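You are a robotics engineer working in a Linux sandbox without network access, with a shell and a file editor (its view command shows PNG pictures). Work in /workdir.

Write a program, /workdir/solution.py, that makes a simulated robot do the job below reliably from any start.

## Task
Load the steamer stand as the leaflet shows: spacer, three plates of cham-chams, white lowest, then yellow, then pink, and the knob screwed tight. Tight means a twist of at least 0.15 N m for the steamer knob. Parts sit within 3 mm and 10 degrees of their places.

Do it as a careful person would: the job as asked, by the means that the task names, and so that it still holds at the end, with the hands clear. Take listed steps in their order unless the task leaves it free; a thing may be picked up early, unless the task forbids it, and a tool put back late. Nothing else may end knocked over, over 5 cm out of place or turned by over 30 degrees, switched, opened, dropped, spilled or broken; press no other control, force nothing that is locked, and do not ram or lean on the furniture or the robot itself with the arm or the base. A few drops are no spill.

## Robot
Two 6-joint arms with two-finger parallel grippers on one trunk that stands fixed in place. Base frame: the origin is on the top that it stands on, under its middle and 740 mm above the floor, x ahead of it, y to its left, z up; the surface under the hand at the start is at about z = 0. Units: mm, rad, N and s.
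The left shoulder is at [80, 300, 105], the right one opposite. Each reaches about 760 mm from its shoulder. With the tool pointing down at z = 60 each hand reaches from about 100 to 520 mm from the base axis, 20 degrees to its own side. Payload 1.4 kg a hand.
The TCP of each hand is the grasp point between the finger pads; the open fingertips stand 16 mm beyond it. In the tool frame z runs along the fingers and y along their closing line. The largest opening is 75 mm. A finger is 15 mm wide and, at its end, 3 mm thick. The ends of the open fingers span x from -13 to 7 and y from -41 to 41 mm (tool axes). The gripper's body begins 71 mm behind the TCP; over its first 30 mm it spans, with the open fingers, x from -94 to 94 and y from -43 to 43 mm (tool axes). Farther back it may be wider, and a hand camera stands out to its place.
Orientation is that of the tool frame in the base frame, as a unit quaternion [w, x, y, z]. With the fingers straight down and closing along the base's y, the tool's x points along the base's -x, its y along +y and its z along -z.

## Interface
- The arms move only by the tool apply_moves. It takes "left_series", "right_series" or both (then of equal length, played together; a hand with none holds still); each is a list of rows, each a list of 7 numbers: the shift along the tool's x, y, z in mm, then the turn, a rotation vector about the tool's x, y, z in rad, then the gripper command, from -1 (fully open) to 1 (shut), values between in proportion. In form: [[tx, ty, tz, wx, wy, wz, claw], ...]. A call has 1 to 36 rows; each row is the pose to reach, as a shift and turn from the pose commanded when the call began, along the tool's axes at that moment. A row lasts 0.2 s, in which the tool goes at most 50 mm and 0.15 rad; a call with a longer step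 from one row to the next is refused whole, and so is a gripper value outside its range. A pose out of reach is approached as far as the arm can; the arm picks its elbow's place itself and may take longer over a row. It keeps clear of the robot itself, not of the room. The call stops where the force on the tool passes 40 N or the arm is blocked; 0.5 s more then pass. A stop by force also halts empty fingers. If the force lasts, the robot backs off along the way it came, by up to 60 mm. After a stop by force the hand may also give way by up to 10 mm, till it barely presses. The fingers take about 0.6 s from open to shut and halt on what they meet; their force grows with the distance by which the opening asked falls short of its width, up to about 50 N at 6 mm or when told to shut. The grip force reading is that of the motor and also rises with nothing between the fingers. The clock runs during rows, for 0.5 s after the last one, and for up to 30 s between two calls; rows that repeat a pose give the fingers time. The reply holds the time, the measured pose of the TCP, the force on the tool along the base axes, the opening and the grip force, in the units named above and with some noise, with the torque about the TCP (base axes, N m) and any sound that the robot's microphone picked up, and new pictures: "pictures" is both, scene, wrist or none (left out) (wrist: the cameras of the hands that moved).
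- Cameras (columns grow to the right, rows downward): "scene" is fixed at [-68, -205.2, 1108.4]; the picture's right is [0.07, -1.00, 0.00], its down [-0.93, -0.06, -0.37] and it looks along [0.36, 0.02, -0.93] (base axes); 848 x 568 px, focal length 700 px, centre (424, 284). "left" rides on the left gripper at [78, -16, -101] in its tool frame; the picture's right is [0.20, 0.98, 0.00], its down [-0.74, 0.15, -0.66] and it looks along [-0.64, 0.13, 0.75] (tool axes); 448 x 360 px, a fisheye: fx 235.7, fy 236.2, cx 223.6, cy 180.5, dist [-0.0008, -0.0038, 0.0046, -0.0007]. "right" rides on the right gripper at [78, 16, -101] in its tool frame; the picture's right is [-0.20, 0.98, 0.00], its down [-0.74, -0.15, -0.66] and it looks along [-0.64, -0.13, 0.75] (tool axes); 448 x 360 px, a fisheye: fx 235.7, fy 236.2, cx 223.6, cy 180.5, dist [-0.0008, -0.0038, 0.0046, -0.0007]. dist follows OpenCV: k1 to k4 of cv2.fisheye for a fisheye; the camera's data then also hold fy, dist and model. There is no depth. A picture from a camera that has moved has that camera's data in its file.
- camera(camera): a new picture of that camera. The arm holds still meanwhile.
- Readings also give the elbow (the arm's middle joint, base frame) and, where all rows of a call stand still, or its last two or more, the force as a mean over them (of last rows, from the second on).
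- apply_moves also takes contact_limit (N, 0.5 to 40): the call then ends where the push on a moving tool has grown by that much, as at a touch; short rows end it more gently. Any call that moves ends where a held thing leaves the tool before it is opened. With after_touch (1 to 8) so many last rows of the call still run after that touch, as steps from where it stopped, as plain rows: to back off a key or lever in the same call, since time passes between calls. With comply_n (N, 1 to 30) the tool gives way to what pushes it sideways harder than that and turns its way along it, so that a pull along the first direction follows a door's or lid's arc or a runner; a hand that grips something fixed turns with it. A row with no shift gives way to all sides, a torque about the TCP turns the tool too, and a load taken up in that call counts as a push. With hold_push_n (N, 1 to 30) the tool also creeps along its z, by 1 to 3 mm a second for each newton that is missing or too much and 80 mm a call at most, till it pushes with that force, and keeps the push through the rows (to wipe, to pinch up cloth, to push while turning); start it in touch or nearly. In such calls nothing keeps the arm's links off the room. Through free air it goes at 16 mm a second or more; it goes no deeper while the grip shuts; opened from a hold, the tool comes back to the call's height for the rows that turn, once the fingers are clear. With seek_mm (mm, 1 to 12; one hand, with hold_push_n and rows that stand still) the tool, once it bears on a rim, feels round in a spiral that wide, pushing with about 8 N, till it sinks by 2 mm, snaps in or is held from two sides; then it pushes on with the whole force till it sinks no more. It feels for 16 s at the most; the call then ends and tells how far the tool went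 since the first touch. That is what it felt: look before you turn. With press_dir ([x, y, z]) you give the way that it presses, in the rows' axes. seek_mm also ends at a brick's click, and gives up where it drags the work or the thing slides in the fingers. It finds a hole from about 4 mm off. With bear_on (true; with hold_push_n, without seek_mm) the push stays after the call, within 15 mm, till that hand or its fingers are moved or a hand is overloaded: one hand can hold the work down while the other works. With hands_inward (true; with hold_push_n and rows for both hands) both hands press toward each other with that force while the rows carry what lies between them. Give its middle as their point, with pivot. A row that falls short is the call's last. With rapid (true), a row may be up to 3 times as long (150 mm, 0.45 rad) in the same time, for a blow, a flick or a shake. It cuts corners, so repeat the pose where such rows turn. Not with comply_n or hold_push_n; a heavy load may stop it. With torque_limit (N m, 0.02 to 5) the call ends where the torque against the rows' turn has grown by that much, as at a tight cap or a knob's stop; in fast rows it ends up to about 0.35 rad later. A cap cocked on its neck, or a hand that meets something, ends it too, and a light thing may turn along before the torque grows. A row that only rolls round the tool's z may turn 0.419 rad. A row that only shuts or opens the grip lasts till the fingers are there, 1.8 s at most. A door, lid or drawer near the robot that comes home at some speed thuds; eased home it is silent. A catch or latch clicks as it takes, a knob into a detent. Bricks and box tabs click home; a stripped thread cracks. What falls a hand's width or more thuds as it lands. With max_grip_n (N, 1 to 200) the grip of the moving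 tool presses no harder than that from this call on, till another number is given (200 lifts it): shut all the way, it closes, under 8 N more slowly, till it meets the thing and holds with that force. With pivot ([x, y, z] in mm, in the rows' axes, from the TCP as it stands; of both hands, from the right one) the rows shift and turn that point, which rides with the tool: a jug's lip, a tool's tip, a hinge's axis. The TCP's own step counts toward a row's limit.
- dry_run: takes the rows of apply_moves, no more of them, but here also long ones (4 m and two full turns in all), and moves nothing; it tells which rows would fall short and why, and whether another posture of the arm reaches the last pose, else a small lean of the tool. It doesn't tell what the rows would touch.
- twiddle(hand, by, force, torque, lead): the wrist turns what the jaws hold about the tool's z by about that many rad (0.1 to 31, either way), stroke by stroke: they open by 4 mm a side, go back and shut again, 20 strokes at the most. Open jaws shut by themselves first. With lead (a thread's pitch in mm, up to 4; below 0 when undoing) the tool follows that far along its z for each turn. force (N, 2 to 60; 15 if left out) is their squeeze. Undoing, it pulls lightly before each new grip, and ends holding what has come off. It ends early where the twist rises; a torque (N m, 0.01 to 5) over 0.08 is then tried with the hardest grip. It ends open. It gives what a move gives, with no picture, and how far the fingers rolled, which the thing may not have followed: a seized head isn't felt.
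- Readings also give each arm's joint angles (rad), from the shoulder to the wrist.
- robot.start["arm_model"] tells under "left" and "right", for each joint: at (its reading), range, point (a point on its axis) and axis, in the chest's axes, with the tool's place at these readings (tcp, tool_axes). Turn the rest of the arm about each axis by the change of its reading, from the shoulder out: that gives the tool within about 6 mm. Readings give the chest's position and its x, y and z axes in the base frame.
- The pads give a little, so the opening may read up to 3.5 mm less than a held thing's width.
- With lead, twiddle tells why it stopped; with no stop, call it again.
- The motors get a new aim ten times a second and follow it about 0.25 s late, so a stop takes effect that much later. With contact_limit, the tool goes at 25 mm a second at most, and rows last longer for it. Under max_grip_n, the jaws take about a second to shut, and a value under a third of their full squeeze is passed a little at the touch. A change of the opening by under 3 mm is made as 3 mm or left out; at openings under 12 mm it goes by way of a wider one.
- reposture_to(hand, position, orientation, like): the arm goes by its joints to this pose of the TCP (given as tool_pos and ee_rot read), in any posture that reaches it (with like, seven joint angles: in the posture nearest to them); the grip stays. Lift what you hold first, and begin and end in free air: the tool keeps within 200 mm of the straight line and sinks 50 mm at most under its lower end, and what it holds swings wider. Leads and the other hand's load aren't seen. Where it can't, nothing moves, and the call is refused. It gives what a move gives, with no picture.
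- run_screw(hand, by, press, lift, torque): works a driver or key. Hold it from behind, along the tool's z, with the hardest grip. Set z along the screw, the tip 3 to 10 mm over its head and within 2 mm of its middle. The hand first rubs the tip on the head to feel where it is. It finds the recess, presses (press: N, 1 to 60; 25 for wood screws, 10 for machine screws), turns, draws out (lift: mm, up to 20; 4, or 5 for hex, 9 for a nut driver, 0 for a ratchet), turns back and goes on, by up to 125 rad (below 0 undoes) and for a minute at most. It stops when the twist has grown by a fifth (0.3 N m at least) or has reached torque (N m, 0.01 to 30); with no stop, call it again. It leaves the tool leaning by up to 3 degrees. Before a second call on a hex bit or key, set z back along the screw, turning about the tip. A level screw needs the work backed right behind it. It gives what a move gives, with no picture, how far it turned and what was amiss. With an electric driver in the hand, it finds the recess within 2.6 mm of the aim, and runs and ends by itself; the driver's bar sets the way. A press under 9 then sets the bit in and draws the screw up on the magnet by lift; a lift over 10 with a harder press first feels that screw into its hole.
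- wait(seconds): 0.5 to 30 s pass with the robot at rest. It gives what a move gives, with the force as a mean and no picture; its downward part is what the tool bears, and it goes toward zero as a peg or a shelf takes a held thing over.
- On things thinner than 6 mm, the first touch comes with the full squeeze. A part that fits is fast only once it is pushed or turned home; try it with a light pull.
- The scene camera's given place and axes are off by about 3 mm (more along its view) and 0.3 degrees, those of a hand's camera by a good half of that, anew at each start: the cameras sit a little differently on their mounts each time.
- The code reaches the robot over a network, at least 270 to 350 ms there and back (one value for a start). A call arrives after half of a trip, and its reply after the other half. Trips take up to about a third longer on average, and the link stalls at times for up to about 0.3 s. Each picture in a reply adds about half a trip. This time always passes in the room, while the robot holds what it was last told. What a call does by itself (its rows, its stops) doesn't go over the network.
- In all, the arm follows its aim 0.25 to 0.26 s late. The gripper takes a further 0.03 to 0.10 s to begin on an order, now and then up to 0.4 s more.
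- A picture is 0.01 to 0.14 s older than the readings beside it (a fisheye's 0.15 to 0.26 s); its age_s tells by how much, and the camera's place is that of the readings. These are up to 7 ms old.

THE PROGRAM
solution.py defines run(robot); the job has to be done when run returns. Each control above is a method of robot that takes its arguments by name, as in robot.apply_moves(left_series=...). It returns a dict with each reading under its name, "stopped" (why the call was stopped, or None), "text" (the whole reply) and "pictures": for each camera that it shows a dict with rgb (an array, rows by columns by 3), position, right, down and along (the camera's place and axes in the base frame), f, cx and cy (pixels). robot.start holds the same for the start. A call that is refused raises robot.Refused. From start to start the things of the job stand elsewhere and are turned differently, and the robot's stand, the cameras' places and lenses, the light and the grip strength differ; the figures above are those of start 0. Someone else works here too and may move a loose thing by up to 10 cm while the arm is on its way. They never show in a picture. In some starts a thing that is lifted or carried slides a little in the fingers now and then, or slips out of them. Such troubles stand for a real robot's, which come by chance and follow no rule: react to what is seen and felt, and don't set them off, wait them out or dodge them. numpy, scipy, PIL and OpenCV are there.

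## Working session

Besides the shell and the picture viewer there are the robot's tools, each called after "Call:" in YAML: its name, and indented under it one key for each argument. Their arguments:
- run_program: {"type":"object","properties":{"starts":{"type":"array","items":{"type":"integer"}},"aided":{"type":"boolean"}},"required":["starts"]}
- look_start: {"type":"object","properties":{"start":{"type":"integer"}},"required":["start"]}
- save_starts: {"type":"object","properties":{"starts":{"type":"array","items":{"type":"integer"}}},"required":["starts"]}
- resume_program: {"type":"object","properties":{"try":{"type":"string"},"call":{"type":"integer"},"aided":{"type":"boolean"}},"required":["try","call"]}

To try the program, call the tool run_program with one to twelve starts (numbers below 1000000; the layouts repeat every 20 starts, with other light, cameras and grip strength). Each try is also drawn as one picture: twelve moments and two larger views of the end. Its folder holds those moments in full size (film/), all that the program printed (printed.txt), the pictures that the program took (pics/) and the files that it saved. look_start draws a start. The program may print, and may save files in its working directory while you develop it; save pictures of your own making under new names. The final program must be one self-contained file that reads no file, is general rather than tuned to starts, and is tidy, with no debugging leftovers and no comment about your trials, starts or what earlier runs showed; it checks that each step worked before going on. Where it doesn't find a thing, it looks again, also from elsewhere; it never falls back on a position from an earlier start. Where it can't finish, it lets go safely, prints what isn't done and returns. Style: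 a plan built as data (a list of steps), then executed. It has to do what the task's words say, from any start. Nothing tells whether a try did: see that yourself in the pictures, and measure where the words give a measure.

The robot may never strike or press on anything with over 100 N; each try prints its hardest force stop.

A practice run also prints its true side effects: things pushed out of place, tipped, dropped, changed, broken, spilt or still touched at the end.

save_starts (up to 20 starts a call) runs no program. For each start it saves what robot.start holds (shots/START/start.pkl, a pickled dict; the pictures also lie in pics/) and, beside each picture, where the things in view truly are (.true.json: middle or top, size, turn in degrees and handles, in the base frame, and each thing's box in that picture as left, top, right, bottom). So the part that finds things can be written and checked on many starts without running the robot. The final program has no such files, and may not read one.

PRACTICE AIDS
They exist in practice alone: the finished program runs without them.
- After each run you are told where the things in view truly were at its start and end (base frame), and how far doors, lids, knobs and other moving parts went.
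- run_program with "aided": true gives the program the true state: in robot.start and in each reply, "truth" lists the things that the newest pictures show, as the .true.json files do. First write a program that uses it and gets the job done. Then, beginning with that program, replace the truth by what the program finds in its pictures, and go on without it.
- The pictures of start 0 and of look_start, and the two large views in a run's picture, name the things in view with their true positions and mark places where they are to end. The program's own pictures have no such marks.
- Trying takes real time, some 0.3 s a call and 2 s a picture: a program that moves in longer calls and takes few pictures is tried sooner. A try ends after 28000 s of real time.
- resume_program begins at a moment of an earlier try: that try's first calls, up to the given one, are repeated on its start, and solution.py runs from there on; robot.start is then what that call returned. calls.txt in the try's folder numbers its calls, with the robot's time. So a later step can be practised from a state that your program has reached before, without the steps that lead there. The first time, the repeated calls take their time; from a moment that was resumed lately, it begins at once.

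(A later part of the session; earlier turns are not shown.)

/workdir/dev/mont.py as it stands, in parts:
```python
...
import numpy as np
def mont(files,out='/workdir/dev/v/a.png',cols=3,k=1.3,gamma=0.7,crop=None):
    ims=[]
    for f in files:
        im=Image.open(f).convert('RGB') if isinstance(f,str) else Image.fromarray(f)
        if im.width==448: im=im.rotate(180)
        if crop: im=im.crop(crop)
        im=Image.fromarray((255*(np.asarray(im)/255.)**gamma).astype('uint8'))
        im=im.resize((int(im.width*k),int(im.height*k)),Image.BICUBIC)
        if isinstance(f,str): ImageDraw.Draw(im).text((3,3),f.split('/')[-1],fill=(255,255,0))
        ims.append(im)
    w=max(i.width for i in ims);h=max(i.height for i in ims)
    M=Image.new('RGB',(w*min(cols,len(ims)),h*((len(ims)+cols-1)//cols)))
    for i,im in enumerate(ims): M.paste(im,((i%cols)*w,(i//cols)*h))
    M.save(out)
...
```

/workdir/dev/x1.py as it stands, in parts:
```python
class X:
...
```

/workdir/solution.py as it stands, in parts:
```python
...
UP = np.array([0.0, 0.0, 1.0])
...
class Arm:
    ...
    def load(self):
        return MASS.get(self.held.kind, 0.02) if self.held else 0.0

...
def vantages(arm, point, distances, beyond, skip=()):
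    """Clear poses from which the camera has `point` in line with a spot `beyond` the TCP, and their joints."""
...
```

```bash
cd /workdir/dev; cat src/g_choose.py dbg.py x1.py build.py
```

```text
# ---------------------------------------------------------------- choosing how to stand and how to hold

GRIP_HEIGHT = {"spacer": 21.0, "plate": 33.0, "knob": 29.0}
GRIP_WIDTH = {"spacer": 18.0, "plate": 18.0, "knob": 32.0, "sweet": 24.0}
RISE = 45.0


def bearing(arm, point):
    return math.atan2(point[1] - FOOT[arm.side][1], point[0] - FOOT[arm.side][0])


def vantages(arm, point, distances, beyond, skip=()):
    """Clear poses from which the camera has `point` in line with a spot `beyond` the TCP, and their joints."""
    heading, tilt, distance = grid(rad(np.arange(-105, 106, 15)), rad(np.arange(-10, 61, 10)), distances).T
    axes, eye = hand_axes(heading + bearing(arm, point), tilt), arm.eye[:3, 3]
    sight = (axes @ unit(beyond * UP - eye)) * distance[:, None]
    T = pose(point - sight - axes @ eye, axes)
    q = arm.reach(T)
    good = (arm.leeway(q) > 0.02) & (arm.travel_clearance(q) > TRAVEL_GAP + 2)
    good &= arm.room.clearance(point - sight[:, None] * np.linspace(0.25, 0.9, 20)[:, None], 0, (*skip, arm.held)) > 6
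    return T[good], q[good], unit(sight[good])


def round_grasps(thing):
    """Tool poses in the frame of an upright round part, and what each costs."""
    heading, tilt = grid(rad(np.arange(0, 360, 7.5)), rad([15, 20, 25, 30, 35, 40, 45, 50])).T
    return pose(GRIP_HEIGHT[thing.kind] * UP, hand_axes(heading, tilt)), np.abs(tilt - rad(30)) * 4


def sweet_grasps(lengthwise=False):
    """Tool poses in the frame of a cham-cham that lies flat; the fingertips end a little below its middle."""
    heading, tilt, bank = grid(np.array([0, math.pi]) + QUARTER * lengthwise, rad(np.arange(-32, 49, 8)),
                               rad([-24, -16, -8, 0, 8, 16, 24]) * (0.4 if lengthwise else 1)).T
    sideways = 3.0 * np.sin(2 * np.clip(tilt, -0.6, 0.6))
    depth = 5.5 - 7 * np.abs(np.sin(bank))
    on_pad = np.c_[sideways, 0 * tilt, 16 - (depth - np.abs(np.sin(tilt)) * (7 - np.abs(sideways))) / np.cos(tilt)]
    on_pad[:, 2] = np.minimum(on_pad[:, 2], 13)
    axes = hand_axes(heading, tilt, bank)
    return pose(-(axes @ on_pad[..., None])[..., 0], axes), 2.5 * tilt**2 + 14 * bank**2


def effort(arm, T, opening, skip=(), cargo=None, rise=RISE):
    """What it costs to come straight down to each pose; infinite where that can't be done."""
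    cost = np.zeros(len(T))
    for lift in (0, rise, rise / 2):
        alive = np.flatnonzero(np.isfinite(cost))
        q = arm.reach(shifted(T[alive], lift * UP))
        free, leeway = arm.clearance(q, opening, skip, -3, cargo if lift else None), arm.leeway(q)
        cost[alive] += np.where((free > 0.5) & (leeway > 0.015),
                                np.maximum(7 - free, 0)**2 / 20 + np.maximum(0.12 - leeway, 0) * 8, np.inf)
    return cost
import pickle,time
np.set_printoptions(suppress=True,precision=2,linewidth=200)
VIEWS=[]
def keep(v,tag,**kw):
    a=v.arm; VIEWS.append(dict(tag=tag,pic=v.lens,side=a.side,state=v.state,opening=a.opening,errors=a.errors.copy(),told_eye=a.told_eye,truth=a.reply.get('truth'),
        held=a.held and (a.held.kind,a.held.colour,a.hold),things=[(t.kind,t.colour,t.T.copy(),t.fitted) for t in a.room.things],**kw)); return v
def dump(): pickle.dump(VIEWS,open('views.pkl','wb'))
def extra(r): return [x for x in r['text'].split('\n') if not x.startswith(('left_','right_','chest','time','left joints','right joints','truth','pictures'))]
def say(a,tag,T=None):
    r=a.reply; print('%-10s'%tag,'t%.0f'%r['time'],'at',a.T[:3,3],'' if T is None else difference(a.T,T)*[1,1,1,57,57,57],'F',r.get(a.side+'_mean force',r[a.side+'_wrist_force']),'Tz',r[a.side+'_ft_torque'][2],'op',a.opening,r[a.side+'_gripper_force'],*extra(r))
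KIND={'steamer stand':('stand',84),'spacer sleeve':('spacer',12),'steamer plate':('plate',20),'steamer knob':('knob',16)}
def from_truth(t):
    k,h=KIND.get(t['name'],('sweet',0)); return Thing(k,upright(np.array(t['centre'])-h*UP,rad(t['yaw'])),t['name'].split()[0] if k=='sweet' else None)
def truth(a,name,near=None):
    return [(t['centre'],t['yaw'],t.get('tilt')) for t in a.reply.get('truth',[]) if name in t['name'] and (near is None or gap(t['centre'],near)<70)]
class X:
  def __init__(s,robot):
    s.robot=robot; room=s.room=Room(); s.L=Arm(robot,'left',room); s.R=Arm(robot,'right',room); room.arms=[s.L,s.R]; s.cal=Calibration(room.arms)
    room.things=[from_truth(t) for t in robot.start['truth'] if t['name'] in KIND or 'cham' in t['name']]
    s.stand=room.one('stand'); room.left_wall=s.stand.at[1]+560
    xs=room.CORNER[0]+np.arange(200)*5.; ys=room.CORNER[1]+np.arange(420)*5.
    room.heights[:]=np.clip((xs[:,None]-535)*2.5,0,260)*(ys<s.stand.at[1]+10)
    for t in room.all('plate')+[s.stand]: t.mark=Landmark(t.T,0); t.true=t.T.copy()
    s.off=np.zeros(3)
  def see(s,a,tag,doubt=9):
    v=keep(a.look(),tag); room=s.room
    for t in a.reply.get('truth',[]):
        if t['name']=='steamer knob' and not room.one('knob'): room.things.append(from_truth(t))
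    for t in room.all('plate')+[s.stand]:
        if t.fitted or t is a.held or (t is s.stand and any(p.fitted for p in room.all('plate'))): continue
        if norm(v.at-t.at)>420 or v.shows(v.project(carry(t.T,circle(70,8,30)[0]))).mean()<.5: continue
        f=(fit_plate if t.kind=='plate' else fit_stand)(v,t.T,doubt)
        if f: s.cal.add(v,t.mark,f.T,f.spread)
    s.cal.solve(); v.update()
    for t in room.things:
        if t.mark: t.T=t.mark.T
    return v
  def tour(s,a,point,dist,beyond,n,tag,doubt=9,skip=(),ok=lambda d:d[:,2]<-.6):
    T,q,d=vantages(a,point,dist,beyond,skip); k=ok(d); T,q,d=T[k],q[k],d[k]; seen=[]
    for i in range(n):
        j=(norm((q-a.q)*JOINT_REACH,axis=1).argmin() if not seen else np.min([norm(d-d[j],axis=1)+.1*norm(q-q[j],axis=1) for j in seen],0).argmax()); seen.append(j)
        a.travel(T[j]); s.see(a,tag,doubt)
  def pick(s,a,t,yaw=None,tilt=None,squeeze=30):
    G,c=round_grasps(t); w=GRIP_WIDTH[t.kind]+16
    if tilt is not None: c=c+20*np.abs(np.arccos(-G[:,2,2])-rad(tilt))
    c=c+effort(a,t.T@G,w,[t]); best=np.full(len(G),np.inf)
    for k in range(4): best=np.minimum(best,effort(a,upright([*s.stand.at[:2],150],s.yaw+k*QUARTER)@G,w,[t,s.stand],rise=32))
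    g=G[(c+best).argmin()]; T=t.T@g
    a.grip(w); a.travel(shifted(T,RISE*UP)); s.see(a,'pre_'+t.kind); T=t.T@g
    a.slide(shifted(T,8*UP)); a.settle(shifted(T,8*UP),1); a.slide(T,4); a.settle(T,1)
    a.grip(0,squeeze,6); say(a,'grip '+t.kind,T); a.held,a.hold=t,inverse(a.T)@t.T; t.mark=None
    a.slide(shifted(T,RISE*UP)); v=keep(a.look(),'held_'+t.kind); say(a,'lifted')
    if t.kind=='plate':
        f=fit_plate(v,v.tool@a.hold,3)
        if f: print('in hand',difference(f.T,v.tool@a.hold)*[1,1,1,57,57,57],f.met); a.hold=inverse(v.tool)@f.T
  def thread(s,a,seat,dyaw=0,dxy=(0,0,0)):
    t=a.held; H=inverse(a.hold); C=np.array([upright(np.r_[s.stand.at[:2],150]+dxy,s.yaw+rad(dyaw)+k*QUARTER)@H for k in range(4)])
    T=C[effort(a,C,a.opening,[t,s.stand],rise=32).argmin()]; at=lambda z:shifted(T,(z-150)*UP)
    zs=np.arange(150,seat-1,-2.); free=a.clearance(a.reach(np.array([at(z) for z in zs])),a.opening+8,[x for x in s.room.things if x is not s.stand]); low=zs[np.argmax(np.r_[free<-1,True])-1]
    a.travel(at(188)); keep(a.look(),'over_'+t.kind); a.slide(at(171),4); a.settle(at(171),.4); say(a,'over',at(171)); keep(a.look(),'tip_'+t.kind); z0=171
    for z in (163,154,146,low):
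        a.slide(at(z),2 if z>140 else 6,start=at(z0)); z0=z; say(a,'z%d'%z,at(z))
        if a.T[2,3]-at(z)[2,3]>4: keep(a.look(),'stuck'); print('STUCK'); return False
    keep(a.look(),'low_'+t.kind); a.grip(a.opening+14,200,3); say(a,'open'); t.T=upright([*s.stand.at[:2],seat],s.yaw); t.fitted=True; a.held=None
    a.slide(at(150)); a.grip(75); keep(a.look(),'after_'+t.kind); return True
  def resync(s,a,tag,n=2):
    s.tour(a,s.stand.at+UP*max([20]+[t.at[2]+20 for t in s.room.things if t.fitted]),[200,240],40,n,tag,skip=[t for t in s.room.things if t.fitted]+[s.stand],ok=lambda d:d[:,2]<-.55)
    tr=truth(a,'stand'); print('truth',tr,truth(a,'spacer',s.stand.at),truth(a,'plate',s.stand.at),truth(a,'knob',s.stand.at))
    if tr:
        s.yaw=rad(tr[0][1])
        if gap(tr[0][0],s.stand.true[:3,3])>1.5:
            d=(np.array(tr[0][0])-s.stand.true[:3,3])*[1,1,0]; s.stand.true[:3,3]+=d; s.stand.T=shifted(s.stand.T,d); s.stand.mark=Landmark(s.stand.T,0)
  def begin(s):
    L=s.L; room=s.room
    for a in (s.L,s.R): p=a.T[:3,3]; a.slide(pose([p[0],p[1],215],hand_axes(bearing(a,p),rad(30))),15)
    s.R.travel(pose([280,-400,230],hand_axes(rad(-25),rad(35))))
    P=sorted(room.all('plate'),key=lambda t:gap(t.at,FOOT['left']))
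    s.tour(L,P[0].at,[220,260],70,2,'plate',30); s.tour(L,P[1].at,[200,260],70,3,'plate',15)
    s.tour(L,s.stand.at+100*UP,[130,160],0,3,'rod',skip=[s.stand],ok=lambda d:d[:,2]<-.5)
    off=np.mean([t.at-t.true[:3,3] for t in (P[0],P[1],s.stand)],0); print('off',off,[t.at-t.true[:3,3] for t in (P[0],P[1],s.stand)])
    for t in room.things:
        if not t.mark: t.T=shifted(t.T,off)
    s.yaw=yaw_of(s.stand.true); s.off=off; return P
def run(robot):
  s=X(robot); L=s.L
  try:
    P=s.begin()
    s.pick(L,s.room.one('spacer'))
    if not s.thread(L,12): return
    s.resync(L,'spacer_on')
    for k,p in enumerate(P):
        s.pick(L,p,squeeze=200)
        if not s.thread(L,36+40*k): return
        s.resync(L,'plate_on')
    print('knob',s.room.one('knob') and s.room.one('knob').at)
  finally: dump()
import glob,sys
parts=[f for f in sorted(glob.glob('/workdir/dev/src/*.py')) if not(len(sys.argv)>1 and f.endswith('z_run.py'))]
src=''.join(open(f).read() for f in parts)
open('/workdir/dev/core.py','w').write(src)
open('/workdir/solution.py','w').write(src+''.join('\n'+open('/workdir/dev/'+f).read() for f in sys.argv[1:]))
```

```bash
cd /workdir/dev; sed -i "s/s.tour(L,s.stand.at+100\*UP,\[130,160\],0,3,'rod',skip=\[s.stand\],ok=lambda d:d\[:,2\]<-.5)/s.tour(L,s.stand.at+110*UP,[150,180,210],60,3,'rod',skip=[s.stand],ok=lambda d:d[:,2]<-.3)/" x1.py; python3 build.py dbg.py x1.py; cat > t21.py <<'E'
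exec(open('/workdir/solution.py').read())
import pickle,json
class Rb: pass
r=Rb(); r.start=pickle.load(open('/workdir/shots/5/start.pkl','rb'))
import glob
f=glob.glob('/workdir/shots/5/pics/*scene.true.json')[0]; tr=json.load(open(f)); r.start['truth']=tr if isinstance(tr,list) else tr['things']
s=X(r)
for h,ds,b in ((110,[150,180,210],60),(100,[130,160],0),(130,[120,150],80),(130,[120,150],200)):
    T,q,d=vantages(s.L,s.stand.at+h*UP,ds,b,[s.stand]); print(len(T),np.sort(d[:,2])[::max(1,len(T)//10)])
E
python3 t21.py
```

```text
166 [-0.96 -0.8  -0.69 -0.69 -0.56 -0.4  -0.4  -0.24 -0.24 -0.07 -0.07]
57 [-0.37 -0.37 -0.37 -0.21 -0.21 -0.03 -0.03  0.14  0.14  0.14  0.14  0.14]
127 [-0.97 -0.83 -0.83 -0.72 -0.59 -0.59 -0.44 -0.44 -0.28 -0.11 -0.11]
106 [-1.   -0.82 -0.82 -0.71 -0.71 -0.58 -0.58 -0.43 -0.43 -0.26 -0.26]
```

Call:
run_program:
  starts: [5]
  aided: true

```text
start 5: the program ran to its end; ended at 309 s after 147 calls; force stops 0; side effects: none; picture: runs/009_start5/film.png
truly, at the start (base frame, mm): steamer stand middle [359.0, 69.0, 84.0], turned -86.0 degrees; spacer sleeve middle [338.0, 192.0, 12.0], turned -127.0 degrees; steamer plate middle [229.0, 271.0, 20.0], turned -91.0 degrees; white cham-cham middle [406.0, -46.0, 10.0], turned 8.0 degrees; white cham-cham middle [171.0, 13.0, 10.0], turned 32.0 degrees; white cham-cham middle [300.0, -134.0, 22.0], turned -139.0 degrees; white cham-cham middle [510.0, -155.0, 10.0], turned 104.0 degrees; steamer plate middle [471.0, 510.0, 20.0], turned 52.0 degrees; yellow cham-cham middle [406.0, -145.0, 22.0], turned -19.0 degrees; yellow cham-cham middle [495.0, -241.0, 10.0], turned 93.0 degrees; yellow cham-cham middle [496.0, 38.0, 10.0], turned -105.0 degrees;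 yellow cham-cham middle [502.0, -89.0, 12.0], turned -12.0 degrees; steamer plate middle [453.0, 276.0, 20.0], turned -89.0 degrees; pink cham-cham middle [310.0, -44.0, 10.0], turned 39.0 degrees; pink cham-cham middle [220.0, -236.0, 10.0], turned 62.0 degrees; pink cham-cham middle [195.0, -105.0, 10.0], turned -90.0 degrees
truly, at the end (base frame, mm): steamer stand middle [359.0, 69.0, 84.0], turned -86.0 degrees; steamer plate middle [359.0, 69.0, 55.0], turned -86.0 degrees; white cham-cham middle [406.0, -46.0, 10.0], turned 8.0 degrees; white cham-cham middle [171.0, 13.0, 10.0], turned 32.0 degrees; white cham-cham middle [300.0, -134.0, 22.0], turned -139.0 degrees; white cham-cham middle [510.0, -155.0, 10.0], turned 104.0 degrees; steamer plate middle [359.0, 69.0, 135.0], turned -86.0 degrees; yellow cham-cham middle [406.0, -145.0, 22.0], turned -19.0 degrees; yellow cham-cham middle [495.0, -241.0, 10.0], turned 93.0 degrees; yellow cham-cham middle [496.0, 38.0, 10.0], turned -105.0 degrees; yellow cham-cham middle [502.0, -89.0, 12.0], turned -12.0 degrees; steamer plate middle [358.0, 69.0, 95.0], turned -86.0 degrees; pink cham-cham middle [310.0, -44.0, 10.0], turned 39.0 degrees; pink cham-cham middle [220.0, -236.0, 10.0], turned 62.0 degrees; pink cham-cham middle [195.0, -105.0, 10.0], turned -90.0 degrees; pink cham-cham middle [283.0, -325.0, 10.0], turned 128.0 degrees
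 Tz -0.02 op 17.8 54.3
open       t169 at [360.1   68.08 110.84]  F [1.11, -0.71, -0.3] Tz 0.02 op 31.7 0.0
truth [([359.0, 69.0, 84.0], -86.0, 0)] [([359.0, 69.0, 23.0], -176.0, 2)] [([359.0, 69.0, 55.0], -86.0, 2)] []
grip plate t206 at [453.42 274.68  31.39] [ 0.66 -0.62 -1.61 -0.13 -0.2   0.15] F [0.69, 0.0, 0.77] Tz 0.03 op 17.8 54.3
lifted     t209 at [450.91 275.14  68.06]  F [-0.13, -0.06, -2.53] Tz 0.01 op 17.8 54.2
in hand [ 1.12  0.18 -0.12 -0.28 -0.1   0.19] {'rim': 95, 'dots': 60, 'bore': 11}
over       t222 at [359.33  66.26 202.73] [ 0.07 -0.24  0.25 -0.12 -0.17 -0.13] F [1.8, -1.0, -0.1] Tz -0.01 op 17.8 53.9
z163       t225 at [359.34  65.93 192.74] [ 0.08 -0.57 -1.74  0.11  0.41 -0.19] F [1.4, -1.4, 0.5] Tz -0.02 op 17.8 53.6
z154       t226 at [359.74  66.09 184.6 ] [ 0.48 -0.4  -0.88  0.13  0.29  0.  ] F [0.6, -1.7, -0.4] Tz -0.01 op 17.8 53.4
z146       t228 at [359.39  66.48 175.93] [ 0.13 -0.01 -1.55  0.2   0.37  0.06] F [1.2, -0.5, 0.4] Tz 0.02 op 17.8 53.8
z80        t231 at [360.06  66.34 110.04] [ 0.79 -0.15 -1.44  0.21  0.37  0.07] F [0.5, -0.1, -1.4] Tz 0.01 op 17.8 54.1
open       t234 at [359.53  66.28 109.75]  F [0.65, -0.5, -0.75] Tz -0.01 op 31.7 0.0
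truth [([359.0, 69.0, 84.0], -86.0, 0)] [([359.0, 69.0, 23.0], -176.0, 3)] [([359.0, 69.0, 55.0], -86.0, 1), ([358.0, 69.0, 95.0], -86.0, 1)] []
grip plate t265 at [470.04 508.75  31.84] [-0.14 -0.38 -1.16 -0.02  0.08  0.09] F [-1.0, -1.19, 0.77] Tz -0.01 op 17.8 54.4
lifted     t268 at [465.05 506.13  61.73]  F [-0.03, -0.12, -2.49] Tz 0.02 op 17.8 54.2
in hand [ 0.14  0.64 -0.44 -0.06  0.03  0.02] {'rim': 87, 'dots': 60, 'bore': 10}
over       t284 at [359.31  68.86 204.5 ] [ 0.15  0.28  1.23  0.   -0.06  0.21] F [-0.6, -1.0, -1.9] Tz -0.04 op 17.8 53.7
z163       t287 at [359.2   69.1  195.87] [0.03 0.52 0.6  0.15 0.1  0.22] F [3.3, -1.3, 1.0] Tz -0.05 op 17.8 54.1
z154       t289 at [359.76  68.76 186.53] [0.6  0.18 0.26 0.09 0.05 0.41] F [0.7, -0.2, -0.8] Tz 0.0 op 17.8 53.9
z146       t291 at [359.73  68.87 179.26] [0.57 0.29 1.   0.16 0.13 0.42] F [0.8, -1.1, -1.6] Tz -0.04 op 17.8 54.3
z116       t293 at [359.65  68.65 149.02] [0.49 0.07 0.75 0.15 0.29 0.34] F [1.7, -1.7, -0.1] Tz 0.03 op 17.8 53.6
open       t296 at [360.67  67.49 151.01]  F [1.43, -1.05, 0.19] Tz -0.01 op 31.7 0.1
truth [([359.0, 69.0, 84.0], -86.0, 0)] [([359.0, 69.0, 23.0], -176.0, 3)] [([359.0, 69.0, 55.0], -86.0, 1), ([359.0, 69.0, 135.0], -86.0, 1), ([358.0, 69.0, 95.0], -86.0, 1)] []
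knob None
```

```bash
cd /workdir; head -60 runs/009_start5/printed.txt | cut -c1-220; ls runs/009_start5/pics | grep png | wc -l; python3 - <<'E'
import pickle
V=pickle.load(open('runs/009_start5/views.pkl','rb')); print([(i,v['tag']) for i,v in enumerate(V)])
E
```

```text
off [-0.14 -1.66  0.  ] [array([-0.25, -2.65,  0.  ]), array([-0.48, -0.8 ,  0.  ]), array([ 0.31, -1.53,  0.  ])]
grip spacer t83 at [337.21 191.46  18.12] [-0.65  1.12 -2.88  0.09 -0.02  0.35] F [0.19, 0.06, 0.08] Tz 0.03 op 17.9 25.8
lifted     t86 at [334.66 192.15  59.36]  F [-0.17, 0.42, -1.36] Tz -0.03 op 17.9 25.9
over       t95 at [359.79  69.14 189.57] [ 0.11  0.34  0.44 -0.1  -0.16 -0.08] F [0.1, -0.6, 0.6] Tz -0.01 op 17.8 32.4
z163       t98 at [358.62  69.39 183.63] [-1.05  0.59  2.51 -0.26 -0.25 -0.14] F [1.3, -1.1, 2.4] Tz -0.02 op 17.8 31.6
z154       t100 at [358.43  69.33 172.27] [-1.25  0.53  0.15 -0.02  0.07  0.05] F [1.7, -0.6, 0.3] Tz 0.01 op 17.8 32.1
z146       t102 at [356.94  70.38 167.24] [-2.73  1.57  3.12 -0.08 -0.06  0.01] F [1.7, 0.6, 0.9] Tz -0.01 op 17.8 31.9
z92        t104 at [357.97  69.63 111.65] [-1.7   0.83  1.53 -0.07 -0.06  0.01] F [1.0, 0.1, 0.7] Tz 0.02 op 17.8 31.7
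open       t107 at [357.97  69.63 111.55]  F [-0.41, 0.4, -0.5] Tz 0.0 op 31.8 0.1
truth [([359.0, 69.0, 84.0], -86.0, 0)] [([359.0, 69.0, 23.0], -176.0, 3)] [] []
grip plate t140 at [229.51 268.55  33.93] [ 0.45  0.18  0.93  0.36 -0.37 -0.01] F [-0.16, 0.15, 1.53] Tz -0.04 op 17.8 53.6
lifted     t143 at [227.87 268.83  74.22]  F [-0.28, -0.64, -2.56] Tz 0.01 op 17.8 53.7
in hand [ 1.15 -0.01  0.07 -0.18 -0.38  0.01] {'rim': 90, 'dots': 40, 'bore': 9}
over       t157 at [359.75  66.23 202.64] [ 0.68 -1.38 -2.2  -0.17 -0.02 -0.33] F [-2.9, 3.6, -5.2] Tz -0.04 op 17.8 54.1
z163       t160 at [360.67  66.95 194.29] [ 1.6  -0.67 -2.55  0.17  0.2  -0.22] F [1.8, -1.5, 0.3] Tz -0.02 op 17.8 53.8
z154       t161 at [360.14  67.45 184.93] [ 1.07 -0.16 -2.91  0.06  0.29 -0.15] F [2.0, -1.0, 0.3] Tz 0.01 op 17.8 54.3
z146       t163 at [359.52  68.37 177.55] [ 0.45  0.76 -2.29  0.16  0.2  -0.19] F [1.0, 0.1, -0.7] Tz -0.01 op 17.8 54.1
z78        t167 at [360.11  68.08 110.44] [ 1.04  0.47 -1.41 -0.17 -0.13 -0.01] F [0.2, -0.5, -0.3] Tz -0.02 op 17.8 54.3
open       t169 at [360.1   68.08 110.84]  F [1.11, -0.71, -0.3] Tz 0.02 op 31.7 0.0
truth [([359.0, 69.0, 84.0], -86.0, 0)] [([359.0, 69.0, 23.0], -176.0, 2)] [([359.0, 69.0, 55.0], -86.0, 2)] []
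grip plate t206 at [453.42 274.68  31.39] [ 0.66 -0.62 -1.61 -0.13 -0.2   0.15] F [0.69, 0.0, 0.77] Tz 0.03 op 17.8 54.3
lifted     t209 at [450.91 275.14  68.06]  F [-0.13, -0.06, -2.53] Tz 0.01 op 17.8 54.2
in hand [ 1.12  0.18 -0.12 -0.28 -0.1   0.19] {'rim': 95, 'dots': 60, 'bore': 11}
over       t222 at [359.33  66.26 202.73] [ 0.07 -0.24  0.25 -0.12 -0.17 -0.13] F [1.8, -1.0, -0.1] Tz -0.01 op 17.8 53.9
z163       t225 at [359.34  65.93 192.74] [ 0.08 -0.57 -1.74  0.11  0.41 -0.19] F [1.4, -1.4, 0.5] Tz -0.02 op 17.8 53.6
z154       t226 at [359.74  66.09 184.6 ] [ 0.48 -0.4  -0.88  0.13  0.29  0.  ] F [0.6, -1.7, -0.4] Tz -0.01 op 17.8 53.4
z146       t228 at [359.39  66.48 175.93] [ 0.13 -0.01 -1.55  0.2   0.37  0.06] F [1.2, -0.5, 0.4] Tz 0.02 op 17.8 53.8
z80        t231 at [360.06  66.34 110.04] [ 0.79 -0.15 -1.44  0.21  0.37  0.07] F [0.5, -0.1, -1.4] Tz 0.01 op 17.8 54.1
open       t234 at [359.53  66.28 109.75]  F [0.65, -0.5, -0.75] Tz -0.01 op 31.7 0.0
truth [([359.0, 69.0, 84.0], -86.0, 0)] [([359.0, 69.0, 23.0], -176.0, 3)] [([359.0, 69.0, 55.0], -86.0, 1), ([358.0, 69.0, 95.0], -86.0, 1)] []
grip plate t265 at [470.04 508.75  31.84] [-0.14 -0.38 -1.16 -0.02  0.08  0.09] F [-1.0, -1.19, 0.77] Tz -0.01 op 17.8 54.4
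lifted     t268 at [465.05 506.13  61.73]  F [-0.03, -0.12, -2.49] Tz 0.02 op 17.8 54.2
in hand [ 0.14  0.64 -0.44 -0.06  0.03  0.02] {'rim': 87, 'dots': 60, 'bore': 10}
over       t284 at [359.31  68.86 204.5 ] [ 0.15  0.28  1.23  0.   -0.06  0.21] F [-0.6, -1.0, -1.9] Tz -0.04 op 17.8 53.7
z163       t287 at [359.2   69.1  195.87] [0.03 0.52 0.6  0.15 0.1  0.22] F [3.3, -1.3, 1.0] Tz -0.05 op 17.8 54.1
z154       t289 at [359.76  68.76 186.53] [0.6  0.18 0.26 0.09 0.05 0.41] F [0.7, -0.2, -0.8] Tz 0.0 op 17.8 53.9
z146       t291 at [359.73  68.87 179.26] [0.57 0.29 1.   0.16 0.13 0.42] F [0.8, -1.1, -1.6] Tz -0.04 op 17.8 54.3
z116       t293 at [359.65  68.65 149.02] [0.49 0.07 0.75 0.15 0.29 0.34] F [1.7, -1.7, -0.1] Tz 0.03 op 17.8 53.6
open       t296 at [360.67  67.49 151.01]  F [1.43, -1.05, 0.19] Tz -0.01 op 31.7 0.1
truth [([359.0, 69.0, 84.0], -86.0, 0)] [([359.0, 69.0, 23.0], -176.0, 3)] [([359.0, 69.0, 55.0], -86.0, 1), ([359.0, 69.0, 135.0], -86.0, 1), ([358.0, 69.0, 95.0], -86.0, 1)] []
knob None
43
[(0, 'plate'), (1, 'plate'), (2, 'plate'), (3, 'plate'), (4, 'plate'), (5, 'rod'), (6, 'rod'), (7, 'rod'), (8, 'pre_spacer'), (9, 'held_spacer'), (10, 'over_spacer'), (11, 'tip_spacer'), (12, 'low_spacer'), (13, 'after_spacer'), (14, 'spacer_on'), (15, 'spacer_on'), (16, 'pre_plate'), (17, 'held_plate'), (18, 'over_plate'), (19, 'tip_plate'), (20, 'low_plate'), (21, 'after_plate'), (22, 'plate_on'), (23, 'plate_on'), (24, 'pre_plate'), (25, 'held_plate'), (26, 'over_plate'), (27, 'tip_plate'), (28, 'low_plate'), (29, 'after_plate'), (30, 'plate_on'), (31, 'plate_on'), (32, 'pre_plate'), (33, 'held_plate'), (34, 'over_plate'), (35, 'tip_plate'), (36, 'low_plate'), (37, 'after_plate'), (38, 'plate_on'), (39, 'plate_on')]
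```

View /workdir/runs/009_start5/film.png

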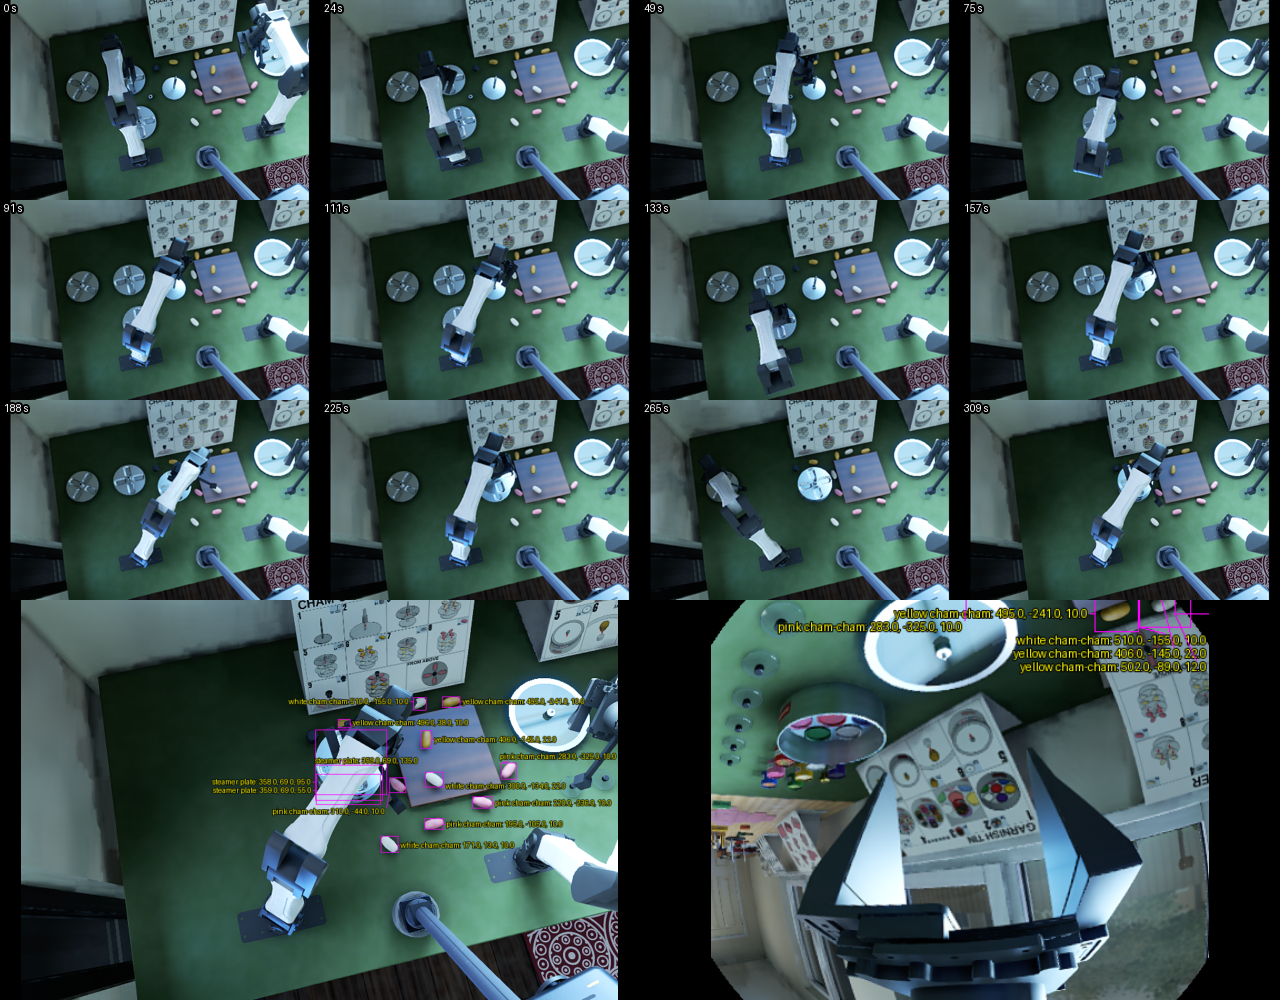

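```bash
cd /workdir; cat dev/mont.py; cat > dev/vm.py <<'E'
import pickle,sys,numpy as np,cv2
# usage: vm.py run idx,idx,... cols scale gamma [crop x0,y0,x1,y1]
V=pickle.load(open(sys.argv[1]+'/views.pkl','rb'))
sel=sys.argv[2].split(',')
idx=[int(s) for s in sel] if sel[0].isdigit() else [i for i,v in enumerate(V) if any(v['tag'].startswith(s) for s in sel)]
cols=int(sys.argv[3]); k=float(sys.argv[4]); g=float(sys.argv[5]) if len(sys.argv)>5 else 1
ims=[]
for i in idx[:24]:
    im=V[i]['pic']['rgb']
    if len(sys.argv)>6: x0,y0,x1,y1=map(int,sys.argv[6].split(',')); im=im[y0:y1,x0:x1]
    im=(255*(im/255.)**g).astype('uint8'); im=cv2.resize(im,None,fx=k,fy=k,interpolation=cv2.INTER_CUBIC)[...,::-1].copy()
    cv2.putText(im,'%d %s'%(i,V[i]['tag']),(4,14),0,.5,(0,255,255),1); ims.append(im)
while len(ims)%cols: ims.append(0*ims[0])
cv2.imwrite('/workdir/dev/v/a.png',np.vstack([np.hstack(ims[i:i+cols]) for i in range(0,len(ims),cols)]))
E
python3 dev/vm.py runs/009_start5 5,6,7,8,9,10,11,12,13,14,15,22,23,30,38,39 4 1 .8
```

```text
import sys
from PIL import Image, ImageDraw
import numpy as np
def mont(files,out='/workdir/dev/v/a.png',cols=3,k=1.3,gamma=0.7,crop=None):
    ims=[]
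    for f in files:
        im=Image.open(f).convert('RGB') if isinstance(f,str) else Image.fromarray(f)
        if im.width==448: im=im.rotate(180)
        if crop: im=im.crop(crop)
        im=Image.fromarray((255*(np.asarray(im)/255.)**gamma).astype('uint8'))
        im=im.resize((int(im.width*k),int(im.height*k)),Image.BICUBIC)
        if isinstance(f,str): ImageDraw.Draw(im).text((3,3),f.split('/')[-1],fill=(255,255,0))
        ims.append(im)
    w=max(i.width for i in ims);h=max(i.height for i in ims)
    M=Image.new('RGB',(w*min(cols,len(ims)),h*((len(ims)+cols-1)//cols)))
    for i,im in enumerate(ims): M.paste(im,((i%cols)*w,(i//cols)*h))
    M.save(out)
if __name__=='__main__':
    import argparse
    a=argparse.ArgumentParser(); a.add_argument('f',nargs='+'); a.add_argument('-c',type=int,default=3); a.add_argument('-k',type=float,default=1.3); a.add_argument('-g',type=float,default=.7); a.add_argument('-x',type=int,nargs=4); a.add_argument('-o',default='/workdir/dev/v/a.png')
    a=a.parse_args(); mont(a.f,a.o,a.c,a.k,a.g,a.x)
```

View /workdir/dev/v/a.png

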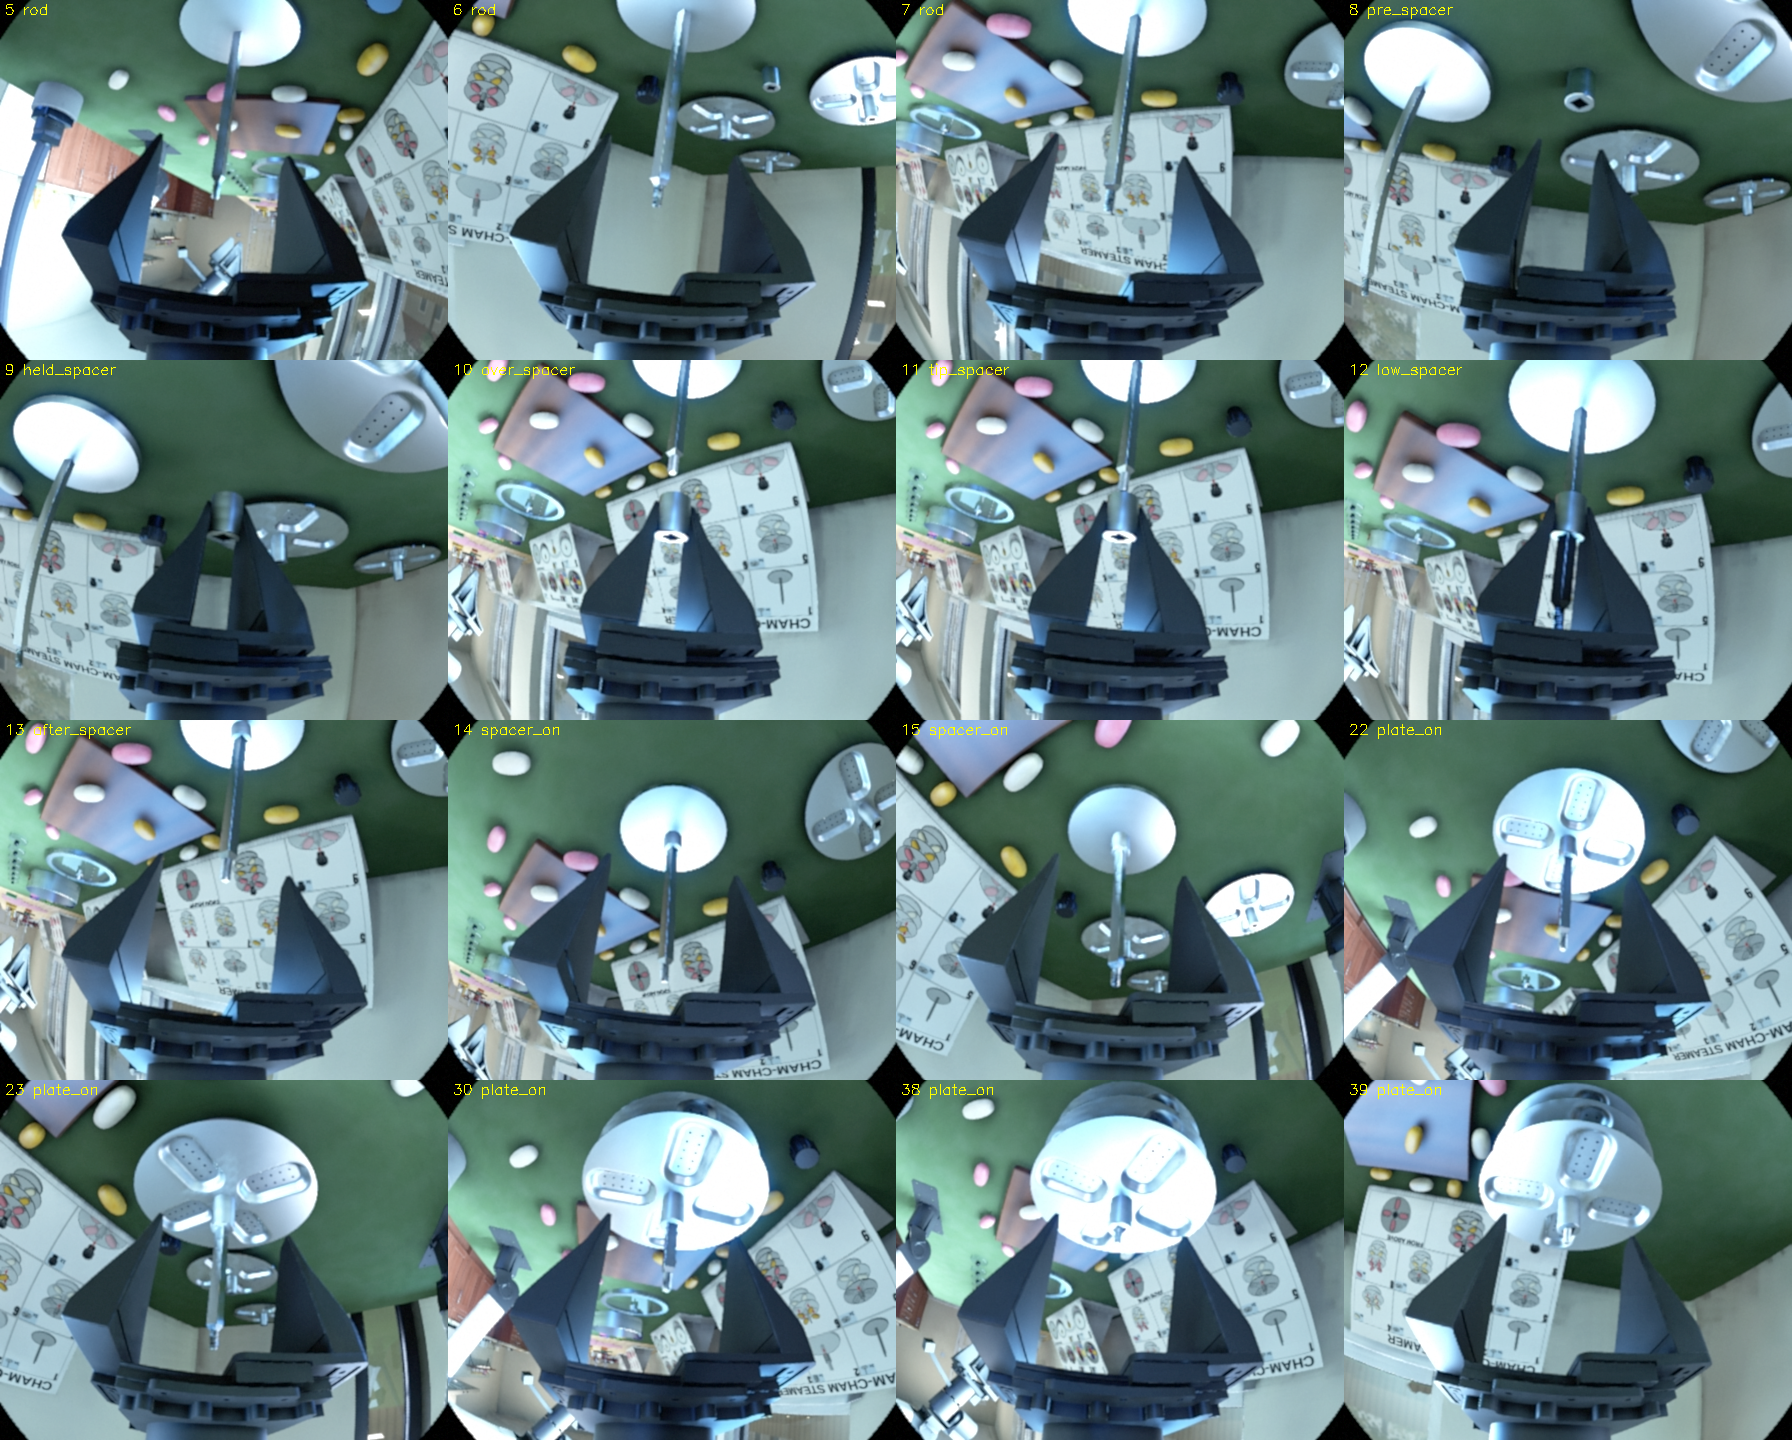

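```bash
cd /workdir; cat > dev/t22.py <<'E'
import pickle,numpy as np,cv2
V=pickle.load(open('runs/009_start5/views.pkl','rb'))
def cr(i,x,y,h=32,g=.6):
    im=V[i]['pic']['rgb'][y-h:y+h,x-h:x+h][::-1,::-1]; im=(255*(im/255.)**g).astype('uint8'); return cv2.resize(im,(384,384),interpolation=cv2.INTER_CUBIC)[...,::-1]
a=[cr(6,200,90,24,.45),cr(7,333,88,24,.45),cr(12,354,112,24,.45),cr(38,393,76,24,.45)]
b=[cr(5,218,180,32,1),cr(6,208,185,32,1),cr(7,214,190,32,1),cr(23,215,245,32,1)]
c=[cr(8,236,90,32,1),cr(9,226,160,36,.8),cr(10,224,150,48,1),cr(39,224,150,32,1)]
cv2.imwrite('dev/v/a.png',np.vstack([np.hstack(r) for r in (a,b,c)]))
E
python3 dev/t22.py; tail -5 runs/009_start5/calls.txt; ls runs/009_start5
```

```text
143 299.7 s apply_moves
144 301.9 s apply_moves
145 302.9 s apply_moves
146 307.4 s apply_moves
147 308.4 s apply_moves
calls.txt
film
film.png
pics
printed.txt
solution.py
views.pkl
```

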